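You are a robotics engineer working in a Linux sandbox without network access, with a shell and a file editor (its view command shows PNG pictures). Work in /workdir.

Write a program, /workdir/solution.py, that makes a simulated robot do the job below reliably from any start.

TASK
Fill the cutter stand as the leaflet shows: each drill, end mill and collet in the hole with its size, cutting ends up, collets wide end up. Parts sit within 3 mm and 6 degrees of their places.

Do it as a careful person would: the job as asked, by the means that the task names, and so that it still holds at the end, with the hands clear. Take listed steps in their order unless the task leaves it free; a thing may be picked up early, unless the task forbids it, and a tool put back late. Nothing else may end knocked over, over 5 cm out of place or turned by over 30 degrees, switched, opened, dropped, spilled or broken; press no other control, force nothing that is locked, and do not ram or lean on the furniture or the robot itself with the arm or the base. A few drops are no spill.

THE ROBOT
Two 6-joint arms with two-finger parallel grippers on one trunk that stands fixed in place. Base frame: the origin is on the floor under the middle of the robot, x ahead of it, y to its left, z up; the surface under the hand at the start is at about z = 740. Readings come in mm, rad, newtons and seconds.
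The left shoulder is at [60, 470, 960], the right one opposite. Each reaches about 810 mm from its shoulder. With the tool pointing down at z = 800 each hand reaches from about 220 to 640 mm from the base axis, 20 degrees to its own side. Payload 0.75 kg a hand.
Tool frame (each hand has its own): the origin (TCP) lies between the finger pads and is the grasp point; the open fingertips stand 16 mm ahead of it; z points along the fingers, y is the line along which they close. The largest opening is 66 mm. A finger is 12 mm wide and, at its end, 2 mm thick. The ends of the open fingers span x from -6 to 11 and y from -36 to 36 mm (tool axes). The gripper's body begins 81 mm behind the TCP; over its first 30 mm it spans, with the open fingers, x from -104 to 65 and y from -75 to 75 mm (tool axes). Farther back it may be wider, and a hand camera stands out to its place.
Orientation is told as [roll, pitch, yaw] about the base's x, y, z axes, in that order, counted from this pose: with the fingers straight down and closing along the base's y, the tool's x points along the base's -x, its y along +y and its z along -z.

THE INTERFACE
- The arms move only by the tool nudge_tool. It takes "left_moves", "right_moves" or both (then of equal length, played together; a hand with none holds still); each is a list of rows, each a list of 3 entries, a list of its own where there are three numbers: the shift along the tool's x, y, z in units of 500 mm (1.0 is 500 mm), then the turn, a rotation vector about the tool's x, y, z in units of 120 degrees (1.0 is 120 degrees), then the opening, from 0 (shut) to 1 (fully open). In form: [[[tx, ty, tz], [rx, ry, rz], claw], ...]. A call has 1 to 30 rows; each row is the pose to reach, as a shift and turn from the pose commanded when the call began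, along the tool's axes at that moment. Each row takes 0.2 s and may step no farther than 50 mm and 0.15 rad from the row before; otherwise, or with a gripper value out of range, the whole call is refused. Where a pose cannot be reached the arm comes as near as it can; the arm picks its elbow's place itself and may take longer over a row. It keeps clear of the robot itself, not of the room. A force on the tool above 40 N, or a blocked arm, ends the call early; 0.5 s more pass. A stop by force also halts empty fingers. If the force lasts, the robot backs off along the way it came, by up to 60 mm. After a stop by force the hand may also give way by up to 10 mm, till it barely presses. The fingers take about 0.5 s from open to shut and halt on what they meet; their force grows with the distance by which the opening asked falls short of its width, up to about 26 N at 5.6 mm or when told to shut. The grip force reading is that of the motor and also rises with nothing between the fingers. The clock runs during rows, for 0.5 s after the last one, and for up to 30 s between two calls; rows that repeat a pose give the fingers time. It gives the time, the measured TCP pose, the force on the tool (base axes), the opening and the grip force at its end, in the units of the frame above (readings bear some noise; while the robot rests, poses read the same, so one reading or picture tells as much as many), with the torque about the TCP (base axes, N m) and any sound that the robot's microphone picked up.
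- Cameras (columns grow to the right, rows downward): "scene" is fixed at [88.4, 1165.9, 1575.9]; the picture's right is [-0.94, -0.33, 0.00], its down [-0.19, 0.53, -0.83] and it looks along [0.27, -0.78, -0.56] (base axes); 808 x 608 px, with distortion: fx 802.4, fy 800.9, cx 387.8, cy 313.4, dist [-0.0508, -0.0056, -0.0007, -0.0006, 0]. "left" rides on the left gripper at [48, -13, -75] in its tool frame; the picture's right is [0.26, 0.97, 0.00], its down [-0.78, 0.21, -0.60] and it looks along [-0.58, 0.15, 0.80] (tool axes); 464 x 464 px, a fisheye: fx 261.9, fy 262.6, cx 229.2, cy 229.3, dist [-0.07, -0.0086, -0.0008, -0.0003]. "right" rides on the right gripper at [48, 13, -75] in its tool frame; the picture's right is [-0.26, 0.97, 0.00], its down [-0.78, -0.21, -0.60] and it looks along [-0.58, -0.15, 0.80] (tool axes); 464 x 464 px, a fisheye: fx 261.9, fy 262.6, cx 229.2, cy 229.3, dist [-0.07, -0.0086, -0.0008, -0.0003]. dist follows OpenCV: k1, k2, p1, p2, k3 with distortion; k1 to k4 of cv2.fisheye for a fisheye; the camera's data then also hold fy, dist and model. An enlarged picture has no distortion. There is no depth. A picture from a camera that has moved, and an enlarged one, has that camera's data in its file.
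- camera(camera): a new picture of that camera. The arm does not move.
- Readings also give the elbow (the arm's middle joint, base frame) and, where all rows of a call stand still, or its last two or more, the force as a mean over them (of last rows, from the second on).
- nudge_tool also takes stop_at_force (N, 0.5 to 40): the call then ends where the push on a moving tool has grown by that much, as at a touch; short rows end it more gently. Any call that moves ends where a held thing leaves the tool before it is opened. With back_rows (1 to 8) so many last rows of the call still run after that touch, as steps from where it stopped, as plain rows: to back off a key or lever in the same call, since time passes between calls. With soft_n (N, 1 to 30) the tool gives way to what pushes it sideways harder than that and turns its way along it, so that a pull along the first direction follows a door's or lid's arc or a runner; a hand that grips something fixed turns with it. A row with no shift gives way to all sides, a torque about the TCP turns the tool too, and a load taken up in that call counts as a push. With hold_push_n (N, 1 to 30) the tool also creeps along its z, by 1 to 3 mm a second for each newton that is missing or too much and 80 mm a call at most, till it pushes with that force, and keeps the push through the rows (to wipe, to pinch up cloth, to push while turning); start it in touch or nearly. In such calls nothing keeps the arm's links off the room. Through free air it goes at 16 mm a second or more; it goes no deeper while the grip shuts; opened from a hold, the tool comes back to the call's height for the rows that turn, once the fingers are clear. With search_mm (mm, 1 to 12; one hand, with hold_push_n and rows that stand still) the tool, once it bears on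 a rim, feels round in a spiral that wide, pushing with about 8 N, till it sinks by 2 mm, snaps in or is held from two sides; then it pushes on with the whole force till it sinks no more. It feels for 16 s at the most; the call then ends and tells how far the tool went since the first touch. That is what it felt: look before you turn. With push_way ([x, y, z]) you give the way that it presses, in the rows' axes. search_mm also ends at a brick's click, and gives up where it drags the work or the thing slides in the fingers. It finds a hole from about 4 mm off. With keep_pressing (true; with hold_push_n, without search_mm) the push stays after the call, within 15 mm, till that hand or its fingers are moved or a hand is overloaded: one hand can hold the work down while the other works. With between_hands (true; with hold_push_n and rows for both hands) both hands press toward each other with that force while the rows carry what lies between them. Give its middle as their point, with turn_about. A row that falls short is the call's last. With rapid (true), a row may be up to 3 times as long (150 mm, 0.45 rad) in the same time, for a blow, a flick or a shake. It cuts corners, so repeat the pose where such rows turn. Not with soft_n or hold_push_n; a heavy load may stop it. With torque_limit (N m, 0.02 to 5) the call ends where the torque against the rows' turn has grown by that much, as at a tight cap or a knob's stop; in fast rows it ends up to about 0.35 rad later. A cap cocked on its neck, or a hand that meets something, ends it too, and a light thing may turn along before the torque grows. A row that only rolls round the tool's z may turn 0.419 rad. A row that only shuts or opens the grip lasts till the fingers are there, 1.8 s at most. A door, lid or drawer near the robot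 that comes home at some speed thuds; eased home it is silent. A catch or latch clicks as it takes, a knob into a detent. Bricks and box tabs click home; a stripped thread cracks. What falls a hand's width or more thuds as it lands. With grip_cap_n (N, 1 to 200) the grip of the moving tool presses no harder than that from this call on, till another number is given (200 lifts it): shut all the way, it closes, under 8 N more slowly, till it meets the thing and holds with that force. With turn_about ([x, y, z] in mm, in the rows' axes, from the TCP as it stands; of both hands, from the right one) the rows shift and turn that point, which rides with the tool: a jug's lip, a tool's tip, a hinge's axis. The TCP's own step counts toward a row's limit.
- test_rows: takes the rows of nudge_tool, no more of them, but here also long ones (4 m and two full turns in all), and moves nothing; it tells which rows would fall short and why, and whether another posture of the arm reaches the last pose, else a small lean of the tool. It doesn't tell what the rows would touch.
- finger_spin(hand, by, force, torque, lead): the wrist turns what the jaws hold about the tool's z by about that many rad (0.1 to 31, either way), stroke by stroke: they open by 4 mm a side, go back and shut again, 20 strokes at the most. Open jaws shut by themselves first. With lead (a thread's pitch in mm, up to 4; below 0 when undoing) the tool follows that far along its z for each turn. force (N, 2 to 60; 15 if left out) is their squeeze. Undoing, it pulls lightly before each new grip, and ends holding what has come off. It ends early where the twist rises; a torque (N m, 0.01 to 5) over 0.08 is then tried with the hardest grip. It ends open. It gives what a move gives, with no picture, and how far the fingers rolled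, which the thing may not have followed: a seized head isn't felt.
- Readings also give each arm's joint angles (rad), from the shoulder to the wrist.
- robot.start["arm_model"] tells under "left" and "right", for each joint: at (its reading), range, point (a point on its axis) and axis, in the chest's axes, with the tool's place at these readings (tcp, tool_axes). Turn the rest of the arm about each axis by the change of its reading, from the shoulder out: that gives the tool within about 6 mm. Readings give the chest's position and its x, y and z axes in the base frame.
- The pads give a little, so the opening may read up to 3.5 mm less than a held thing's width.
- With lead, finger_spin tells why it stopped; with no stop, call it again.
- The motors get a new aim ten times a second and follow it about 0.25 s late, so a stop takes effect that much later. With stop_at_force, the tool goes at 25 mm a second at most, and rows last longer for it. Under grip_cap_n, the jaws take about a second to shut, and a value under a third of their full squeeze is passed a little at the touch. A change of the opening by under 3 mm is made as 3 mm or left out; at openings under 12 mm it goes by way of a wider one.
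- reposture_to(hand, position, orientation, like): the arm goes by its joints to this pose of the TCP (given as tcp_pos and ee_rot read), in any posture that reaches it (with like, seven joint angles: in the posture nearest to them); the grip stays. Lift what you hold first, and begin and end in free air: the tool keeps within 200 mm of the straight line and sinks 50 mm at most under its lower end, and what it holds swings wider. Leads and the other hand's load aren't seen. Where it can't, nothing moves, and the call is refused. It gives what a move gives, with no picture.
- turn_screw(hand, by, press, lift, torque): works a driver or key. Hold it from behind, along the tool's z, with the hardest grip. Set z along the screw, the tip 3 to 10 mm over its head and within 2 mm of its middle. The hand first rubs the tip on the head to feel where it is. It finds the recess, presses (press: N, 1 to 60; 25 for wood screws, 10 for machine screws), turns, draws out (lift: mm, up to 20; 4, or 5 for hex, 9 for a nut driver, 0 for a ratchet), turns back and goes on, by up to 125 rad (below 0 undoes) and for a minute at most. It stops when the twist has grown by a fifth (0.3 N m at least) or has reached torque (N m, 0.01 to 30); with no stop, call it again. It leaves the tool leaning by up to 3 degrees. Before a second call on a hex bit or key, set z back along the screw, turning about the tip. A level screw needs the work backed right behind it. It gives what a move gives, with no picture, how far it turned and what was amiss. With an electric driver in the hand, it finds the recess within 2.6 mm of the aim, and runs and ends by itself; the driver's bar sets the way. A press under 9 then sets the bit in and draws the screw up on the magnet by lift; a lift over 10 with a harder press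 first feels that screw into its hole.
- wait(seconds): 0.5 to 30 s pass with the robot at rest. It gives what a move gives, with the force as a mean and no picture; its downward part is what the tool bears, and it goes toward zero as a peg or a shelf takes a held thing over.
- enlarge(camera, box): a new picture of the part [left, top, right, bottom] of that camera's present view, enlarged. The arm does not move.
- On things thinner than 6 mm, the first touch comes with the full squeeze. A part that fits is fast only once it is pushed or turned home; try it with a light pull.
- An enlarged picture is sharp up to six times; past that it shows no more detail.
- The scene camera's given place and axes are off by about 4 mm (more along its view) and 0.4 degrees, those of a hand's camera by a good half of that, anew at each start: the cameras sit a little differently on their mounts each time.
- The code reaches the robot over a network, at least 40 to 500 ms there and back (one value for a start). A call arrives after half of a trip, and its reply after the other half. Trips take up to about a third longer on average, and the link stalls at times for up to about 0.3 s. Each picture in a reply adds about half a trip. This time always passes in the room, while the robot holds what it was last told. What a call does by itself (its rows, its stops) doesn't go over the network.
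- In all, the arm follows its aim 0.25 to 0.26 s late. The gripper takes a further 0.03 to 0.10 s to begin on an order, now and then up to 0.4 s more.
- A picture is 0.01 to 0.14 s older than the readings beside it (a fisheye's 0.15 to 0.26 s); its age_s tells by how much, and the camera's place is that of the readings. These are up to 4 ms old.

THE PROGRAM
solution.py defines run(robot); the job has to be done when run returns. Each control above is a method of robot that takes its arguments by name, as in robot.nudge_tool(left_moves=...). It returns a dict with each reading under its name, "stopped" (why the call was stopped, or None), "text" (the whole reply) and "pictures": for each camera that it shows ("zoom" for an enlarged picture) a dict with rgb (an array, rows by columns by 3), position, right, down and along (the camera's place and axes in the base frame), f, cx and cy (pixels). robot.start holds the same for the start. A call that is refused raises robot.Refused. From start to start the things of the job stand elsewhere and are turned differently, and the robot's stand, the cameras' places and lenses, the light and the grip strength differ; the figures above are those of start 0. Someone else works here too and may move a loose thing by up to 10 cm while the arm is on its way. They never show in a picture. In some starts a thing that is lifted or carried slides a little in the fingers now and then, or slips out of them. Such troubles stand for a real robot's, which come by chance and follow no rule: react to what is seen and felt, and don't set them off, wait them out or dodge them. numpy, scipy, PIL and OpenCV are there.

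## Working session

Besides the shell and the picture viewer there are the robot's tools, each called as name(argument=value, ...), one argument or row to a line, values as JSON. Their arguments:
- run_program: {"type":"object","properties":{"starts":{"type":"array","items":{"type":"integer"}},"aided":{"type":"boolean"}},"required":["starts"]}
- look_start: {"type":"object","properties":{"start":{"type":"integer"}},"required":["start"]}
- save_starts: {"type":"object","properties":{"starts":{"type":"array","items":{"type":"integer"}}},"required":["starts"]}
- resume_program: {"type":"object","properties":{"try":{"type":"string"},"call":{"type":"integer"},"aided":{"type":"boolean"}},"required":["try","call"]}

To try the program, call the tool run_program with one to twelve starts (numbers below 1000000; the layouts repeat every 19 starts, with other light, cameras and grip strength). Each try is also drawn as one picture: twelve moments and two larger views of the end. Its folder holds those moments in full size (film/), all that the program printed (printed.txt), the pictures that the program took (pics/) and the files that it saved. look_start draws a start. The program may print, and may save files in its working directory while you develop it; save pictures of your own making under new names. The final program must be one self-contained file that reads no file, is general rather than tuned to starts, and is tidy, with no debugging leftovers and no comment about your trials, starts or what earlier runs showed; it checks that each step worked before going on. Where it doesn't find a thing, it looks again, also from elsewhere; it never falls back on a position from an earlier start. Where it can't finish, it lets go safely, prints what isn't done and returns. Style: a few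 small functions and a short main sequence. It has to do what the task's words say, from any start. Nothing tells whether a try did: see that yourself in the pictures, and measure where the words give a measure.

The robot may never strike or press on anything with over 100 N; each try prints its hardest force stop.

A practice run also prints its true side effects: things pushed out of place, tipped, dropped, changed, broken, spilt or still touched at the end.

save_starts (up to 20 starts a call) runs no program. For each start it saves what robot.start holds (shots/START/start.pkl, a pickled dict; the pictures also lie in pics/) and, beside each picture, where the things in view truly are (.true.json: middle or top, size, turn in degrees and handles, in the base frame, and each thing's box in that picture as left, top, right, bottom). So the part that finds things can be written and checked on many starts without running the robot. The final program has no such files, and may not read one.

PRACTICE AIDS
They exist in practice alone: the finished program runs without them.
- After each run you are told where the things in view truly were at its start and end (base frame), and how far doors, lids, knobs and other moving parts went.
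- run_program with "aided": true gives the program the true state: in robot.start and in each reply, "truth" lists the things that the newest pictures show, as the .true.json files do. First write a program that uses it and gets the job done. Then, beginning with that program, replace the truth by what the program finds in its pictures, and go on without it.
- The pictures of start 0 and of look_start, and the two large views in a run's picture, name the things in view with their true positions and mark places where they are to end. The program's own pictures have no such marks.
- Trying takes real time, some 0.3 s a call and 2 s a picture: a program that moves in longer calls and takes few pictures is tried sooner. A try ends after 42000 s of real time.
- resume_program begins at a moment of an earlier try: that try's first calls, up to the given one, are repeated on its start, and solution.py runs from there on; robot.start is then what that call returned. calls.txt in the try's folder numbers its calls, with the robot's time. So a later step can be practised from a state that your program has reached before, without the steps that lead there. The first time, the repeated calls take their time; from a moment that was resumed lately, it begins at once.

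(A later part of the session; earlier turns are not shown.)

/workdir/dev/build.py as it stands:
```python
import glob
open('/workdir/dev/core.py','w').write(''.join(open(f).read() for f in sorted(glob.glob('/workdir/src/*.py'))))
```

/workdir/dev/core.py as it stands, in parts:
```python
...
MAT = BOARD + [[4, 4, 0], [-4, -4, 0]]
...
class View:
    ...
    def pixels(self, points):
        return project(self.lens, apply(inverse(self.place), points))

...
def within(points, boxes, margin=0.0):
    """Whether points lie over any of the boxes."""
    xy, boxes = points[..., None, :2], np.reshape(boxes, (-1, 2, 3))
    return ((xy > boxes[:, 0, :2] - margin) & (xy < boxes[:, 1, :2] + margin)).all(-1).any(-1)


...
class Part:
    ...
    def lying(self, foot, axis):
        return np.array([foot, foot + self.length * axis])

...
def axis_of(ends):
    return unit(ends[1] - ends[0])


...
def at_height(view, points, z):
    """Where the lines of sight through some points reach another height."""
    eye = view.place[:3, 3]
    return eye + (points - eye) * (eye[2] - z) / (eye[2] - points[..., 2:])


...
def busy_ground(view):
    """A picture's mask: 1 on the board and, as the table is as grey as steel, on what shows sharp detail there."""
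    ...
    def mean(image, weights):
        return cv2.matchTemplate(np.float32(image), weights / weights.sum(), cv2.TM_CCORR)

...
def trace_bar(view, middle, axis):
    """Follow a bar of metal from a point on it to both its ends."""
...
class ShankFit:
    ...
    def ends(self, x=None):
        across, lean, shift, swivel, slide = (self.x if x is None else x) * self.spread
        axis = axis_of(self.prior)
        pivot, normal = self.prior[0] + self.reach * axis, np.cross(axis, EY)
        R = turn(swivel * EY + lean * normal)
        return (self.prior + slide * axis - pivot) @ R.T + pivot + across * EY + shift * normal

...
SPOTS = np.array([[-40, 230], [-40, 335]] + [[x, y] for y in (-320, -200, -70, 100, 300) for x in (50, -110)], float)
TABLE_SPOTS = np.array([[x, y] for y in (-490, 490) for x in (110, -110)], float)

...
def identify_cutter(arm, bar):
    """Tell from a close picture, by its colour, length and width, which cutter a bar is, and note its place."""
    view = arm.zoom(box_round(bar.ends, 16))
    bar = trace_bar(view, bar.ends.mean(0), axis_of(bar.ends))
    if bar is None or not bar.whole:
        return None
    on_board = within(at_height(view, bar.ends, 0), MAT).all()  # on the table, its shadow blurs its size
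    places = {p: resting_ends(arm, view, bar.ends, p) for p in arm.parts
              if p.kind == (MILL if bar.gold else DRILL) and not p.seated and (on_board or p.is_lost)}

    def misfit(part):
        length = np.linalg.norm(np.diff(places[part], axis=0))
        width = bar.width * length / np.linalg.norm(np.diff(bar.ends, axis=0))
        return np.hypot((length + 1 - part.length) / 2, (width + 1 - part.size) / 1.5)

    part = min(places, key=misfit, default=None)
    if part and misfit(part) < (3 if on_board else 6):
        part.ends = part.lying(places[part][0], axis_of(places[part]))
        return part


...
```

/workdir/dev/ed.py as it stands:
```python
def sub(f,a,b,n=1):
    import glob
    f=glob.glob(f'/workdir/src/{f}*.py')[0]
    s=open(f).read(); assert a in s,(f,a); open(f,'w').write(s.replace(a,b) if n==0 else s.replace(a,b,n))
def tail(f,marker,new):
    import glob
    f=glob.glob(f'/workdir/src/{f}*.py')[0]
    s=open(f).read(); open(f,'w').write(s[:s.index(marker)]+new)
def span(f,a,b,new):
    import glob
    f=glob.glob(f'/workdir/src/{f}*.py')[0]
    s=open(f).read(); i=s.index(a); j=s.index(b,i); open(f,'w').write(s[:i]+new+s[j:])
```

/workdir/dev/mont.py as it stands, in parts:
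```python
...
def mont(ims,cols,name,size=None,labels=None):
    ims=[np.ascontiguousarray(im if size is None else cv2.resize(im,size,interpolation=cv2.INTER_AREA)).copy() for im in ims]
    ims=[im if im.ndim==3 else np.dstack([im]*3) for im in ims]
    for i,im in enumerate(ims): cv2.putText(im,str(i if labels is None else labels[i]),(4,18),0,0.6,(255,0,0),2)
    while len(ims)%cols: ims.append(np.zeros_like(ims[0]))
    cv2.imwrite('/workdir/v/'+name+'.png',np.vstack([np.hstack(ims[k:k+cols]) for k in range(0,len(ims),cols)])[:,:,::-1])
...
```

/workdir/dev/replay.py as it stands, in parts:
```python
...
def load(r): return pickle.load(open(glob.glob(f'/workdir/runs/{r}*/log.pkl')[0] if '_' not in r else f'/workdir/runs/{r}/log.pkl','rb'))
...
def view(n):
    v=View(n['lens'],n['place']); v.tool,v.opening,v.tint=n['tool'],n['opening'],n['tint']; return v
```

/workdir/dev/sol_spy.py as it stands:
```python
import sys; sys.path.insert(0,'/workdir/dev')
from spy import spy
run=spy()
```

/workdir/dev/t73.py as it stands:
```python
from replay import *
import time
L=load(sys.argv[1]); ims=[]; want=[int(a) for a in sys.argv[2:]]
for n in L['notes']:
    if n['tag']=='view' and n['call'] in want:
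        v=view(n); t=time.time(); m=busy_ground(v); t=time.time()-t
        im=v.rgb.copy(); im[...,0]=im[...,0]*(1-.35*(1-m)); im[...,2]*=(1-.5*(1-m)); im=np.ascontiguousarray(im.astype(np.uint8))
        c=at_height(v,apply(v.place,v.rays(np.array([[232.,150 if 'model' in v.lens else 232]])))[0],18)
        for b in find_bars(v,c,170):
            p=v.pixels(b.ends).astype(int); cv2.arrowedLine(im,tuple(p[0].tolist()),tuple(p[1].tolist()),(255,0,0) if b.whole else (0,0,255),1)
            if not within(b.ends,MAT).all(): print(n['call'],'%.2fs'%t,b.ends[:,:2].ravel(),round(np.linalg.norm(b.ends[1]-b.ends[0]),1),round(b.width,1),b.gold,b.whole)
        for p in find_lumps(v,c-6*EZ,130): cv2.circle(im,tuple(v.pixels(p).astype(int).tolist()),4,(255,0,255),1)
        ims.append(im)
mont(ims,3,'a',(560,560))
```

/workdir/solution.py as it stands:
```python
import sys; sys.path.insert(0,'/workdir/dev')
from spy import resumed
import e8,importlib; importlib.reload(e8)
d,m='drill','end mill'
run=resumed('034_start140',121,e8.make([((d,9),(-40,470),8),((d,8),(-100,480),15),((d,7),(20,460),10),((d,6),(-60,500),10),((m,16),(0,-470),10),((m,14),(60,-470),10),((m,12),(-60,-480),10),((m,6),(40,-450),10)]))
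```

View /workdir/v/a.png

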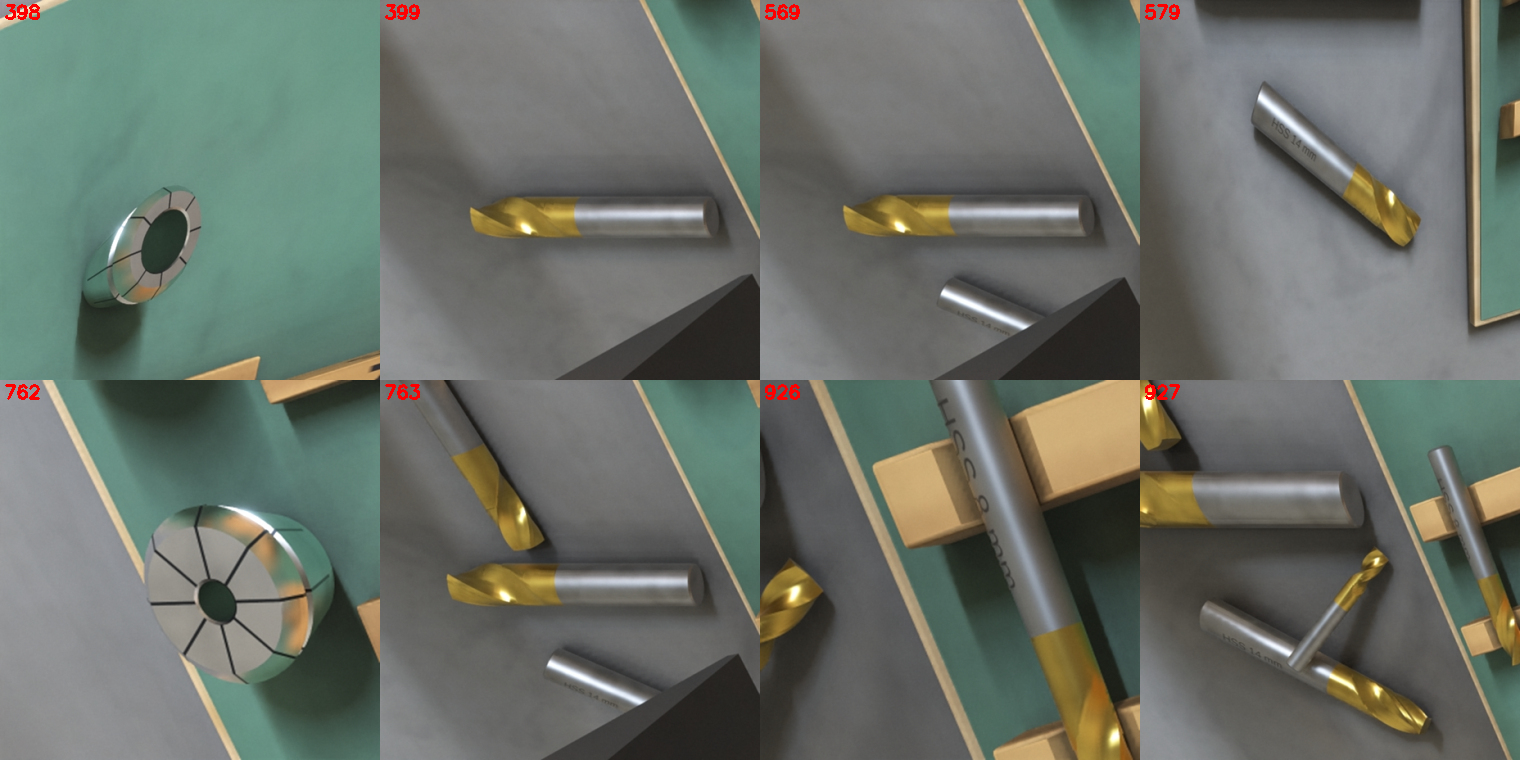

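```bash
cd /workdir/dev; cat > t83.py <<'EOF'
from replay import *
L=load('040_start140'); ims=[];lab=[]
N={n['call']:n for n in L['notes'] if n['tag']=='view'}
for c,e in ((399,[[-2.3,-410.3],[-21,-504]]),(569,[[-.7,-409.7],[-21.5,-504]]),(579,[[28.9,-503.8],[90,-448]]),(24,[[-72.8,516.4],[-9.3,415.7]]),(118,[[-118.2,532.1],[-87.3,424.9]]),(130,[[-113.8,524.6],[-76.2,419.6]])):
    v=view(N[c]); e=np.c_[e,[18,18]]; b=trace_bar(v,e.mean(0),axis_of(e))
    if b: 
        t=at_height(v,b.ends,-7); print(c,b.ends[:,:2].ravel(),np.linalg.norm(t[1]-t[0]),b.width,b.gold,b.whole)
    m=busy_ground(v); im=v.rgb.copy(); im[...,0]=im[...,0]*(1-.35*(1-m)); im[...,2]*=(1-.5*(1-m)); im=np.ascontiguousarray(im.astype(np.uint8))
    if b: p=v.pixels(b.ends).astype(int); cv2.arrowedLine(im,tuple(p[0].tolist()),tuple(p[1].tolist()),(255,0,0) if b.whole else (0,0,255),1)
    ims.append(im)
mont(ims,3,'a',(460,460))
EOF
python3 t83.py; python3 t73.py 040_start140 346 353 396 >/dev/null; python3 t83.py >/dev/null; grep -n "look" ../runs/040_start140/out.txt | awk -F'[][]' '$2>340 && $2<420' 
```

```text
399 [   2.08 -408.5   -22.26 -499.81] 102.90554280908219 17.093447 True True
569 [   2.35 -409.18  -22.06 -499.96] 102.35007790314252 17.15625 True True
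579 [  28.24 -501.74   87.5  -442.2 ] 91.6153573845869 16.771889 True True
24 [-71.07 515.09  -5.1  413.65] 131.84227901501234 13.75 False True
118 [-120.36  531.91  -83.69  421.86] 126.41368741535801 11.5625 False True
130 [-113.06  525.1   -76.78  415.97] 125.30169477921481 13.532715 False True
149:[341] look [  38.8 -263.8]
157:[352] look [  75. -270.]
158:[356] look [  50. -320.]
160:[361] look [  38.8 -263.8]
168:[372] look [  75. -270.]
170:[377] look [  50. -320.]
172:[382] look [  50. -200.]
174:[387] look [  75. -150.]
175:[391] look [ -85. -270.]
180:[399] look [-110. -320.]
181:[403] look [-110. -200.]
182:[407] look [ -85. -150.]
183:[411] look [ 50. -70.]
184:[415] look [ 110. -490.]
185:[419] look [-110.  -70.]
```

View /workdir/v/a.png

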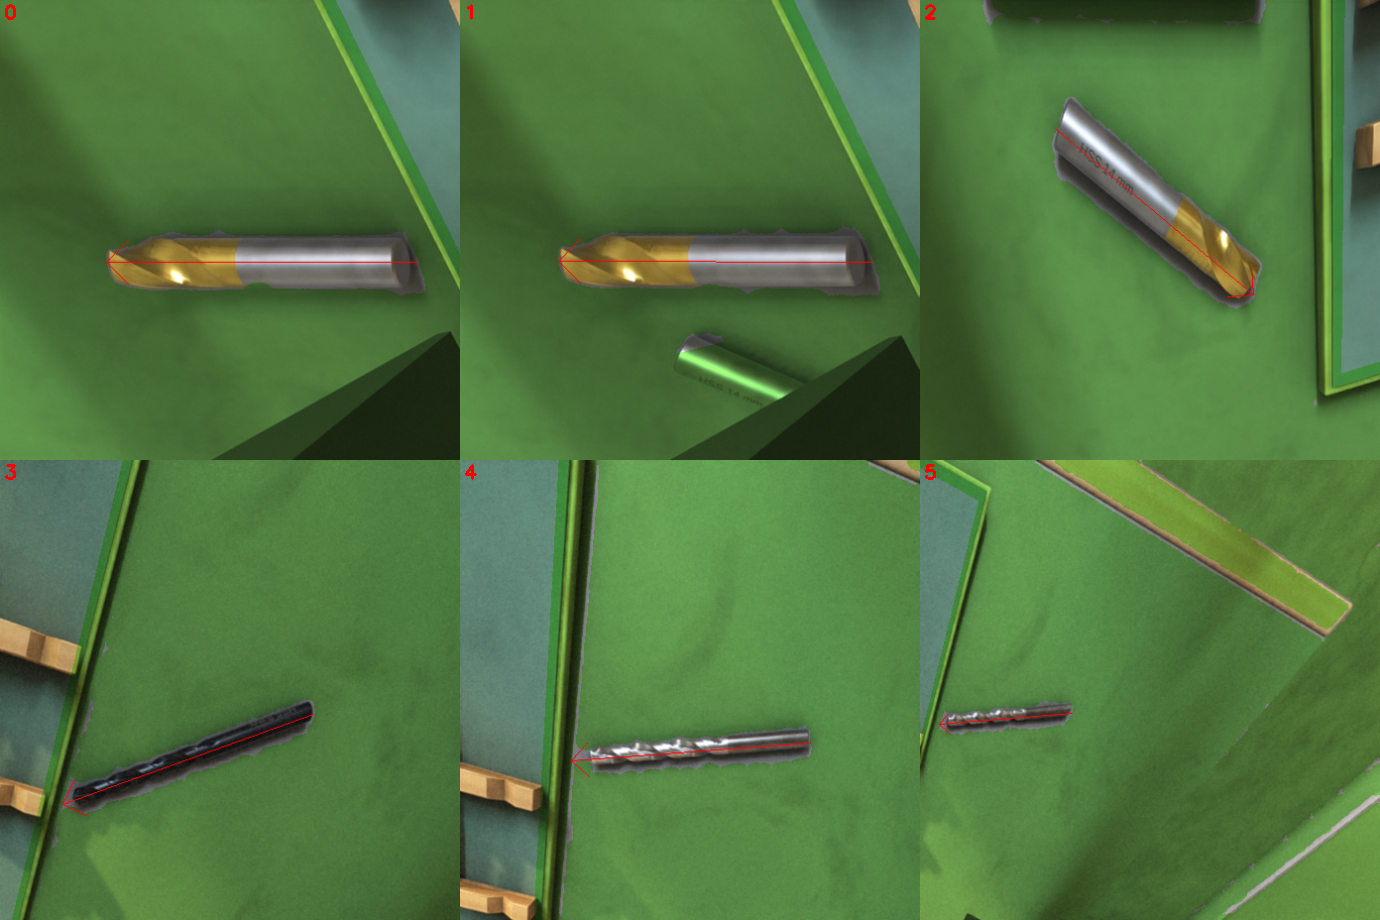

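```bash
cd /workdir/dev; python3 - <<'EOF'
from replay import *
L=load('040_start140')
print([n['call'] for n in L['notes'] if n['tag']=='view' and 'model' in n['lens'] and n['ctx'][0]=='look_at' and (340<n['call']<460 or 696<n['call']<830)])
EOF
python3 t73.py 040_start140 346 356 361 419 700 810
```

```text
[345, 356, 360, 365, 376, 381, 386, 391, 395, 403, 407, 411, 415, 419, 423, 428, 433, 438, 442, 446, 451, 455, 700, 708, 713, 717, 726, 731, 735, 742, 746, 751, 756, 760, 768, 773, 778, 784, 789, 794, 799, 805, 810, 816, 822, 828]
810 0.09s [-105.77 -482.55   48.17 -478.04] 154.0 14.7 False True
810 0.09s [   5.14 -502.47   73.04 -445.64] 88.5 15.7 True False
810 0.09s [  -6.67 -445.59   -8.99 -511.58] 66.0 19.2 False False
```

View /workdir/v/a.png

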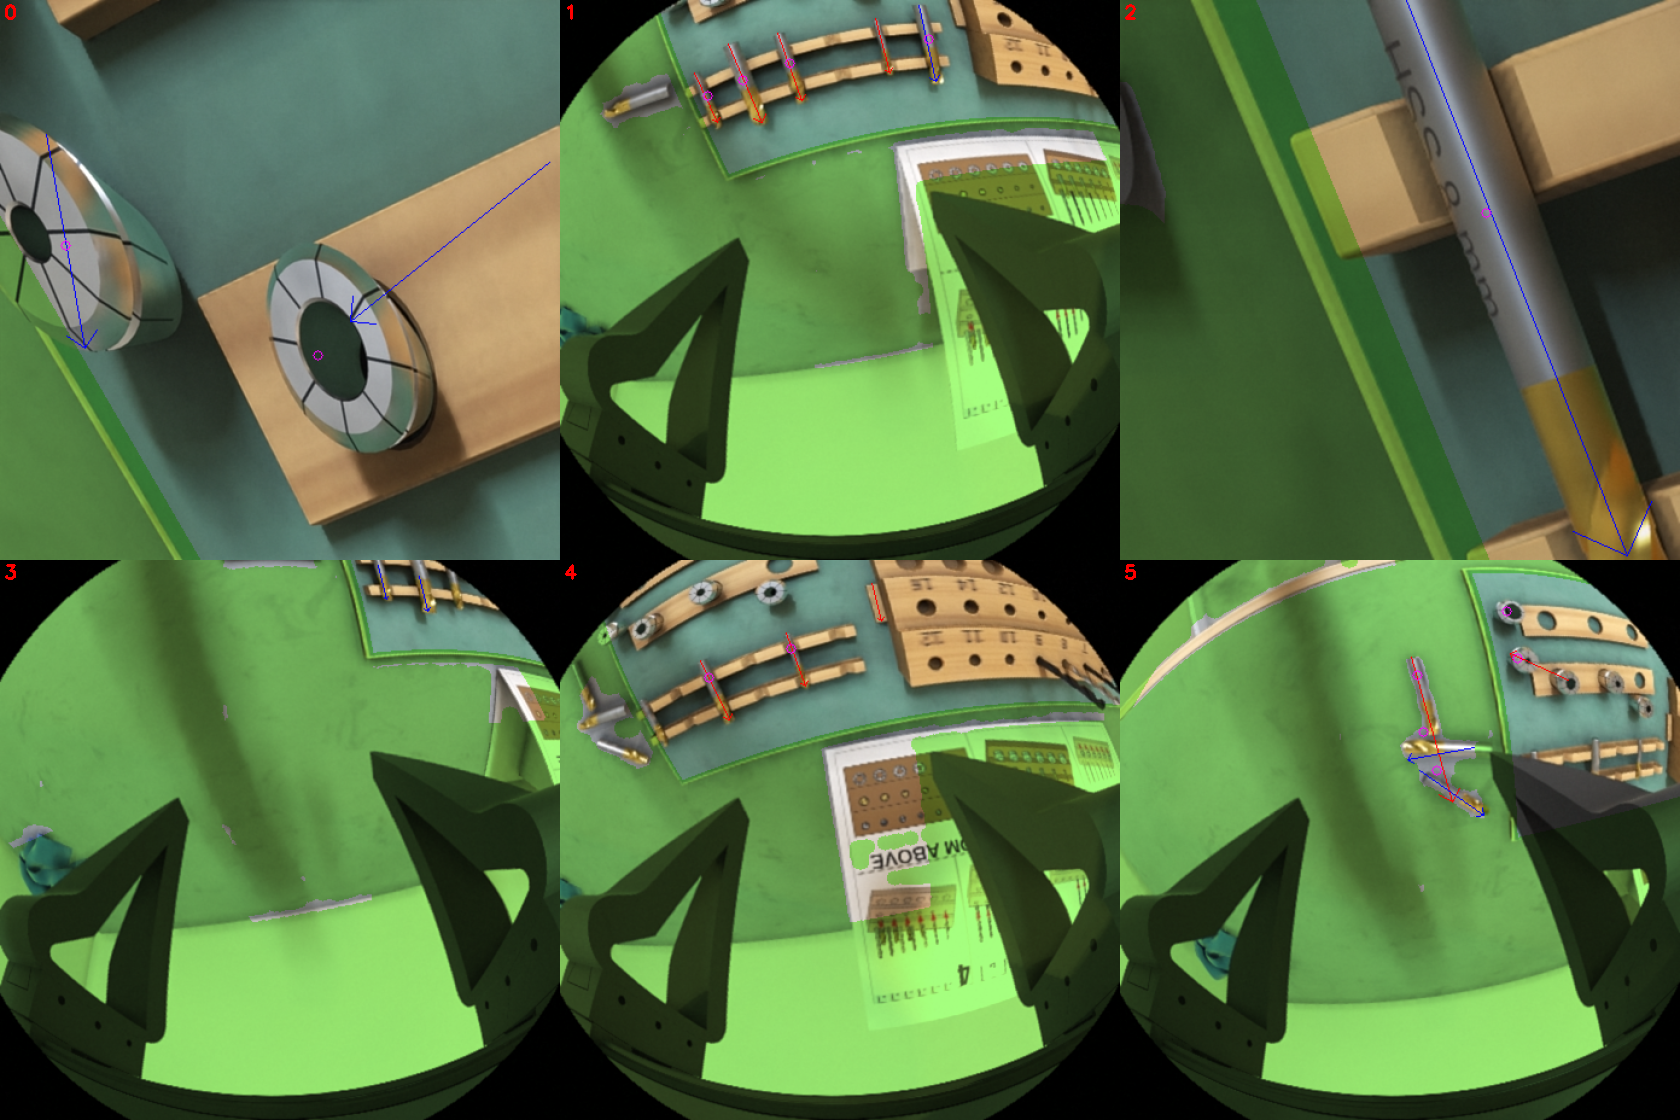

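```bash
cd /workdir/dev; cat > e_.py <<'EOF'
from ed import *
sub('56','for y in (-490, 490) for x in (110, -110)]','for y in (-480, 480) for x in (70, -35, -140)]')
sub('56','''    on_board = within(at_height(view, bar.ends, 0), MAT).all()  # on the table, its shadow blurs its size
''','''    on_board = within(at_height(view, bar.ends, 0), MAT).all()
    too_long, too_wide = (-1, -1) if on_board else (5, 3)  # on the table, its shadow adds to its size
''')
sub('56','''(length + 1 - part.length) / 2, (width + 1 - part.size) / 1.5)''','''(length - too_long - part.length) / 2, (width - too_wide - part.size) / 1.5)''')
sub('56','''        part.ends = part.lying(places[part][0], axis_of(places[part]))
''','''        axis = axis_of(places[part])
        part.ends = part.lying(places[part][0] + (too_long + 1) / 2 * axis, axis)
''')
sub('56','(3 if on_board else 6)','(3 if on_board else 5)')
EOF
python3 e_.py && cd .. && python3 dev/build.py; cp dev/sol_spy.py solution.py; rm -rf src_041; cp -r src src_041; df -h /workdir | tail -1; du -sh runs
```

```text
/dev/vda        252G   15G   67G  18% /
12G	runs
```

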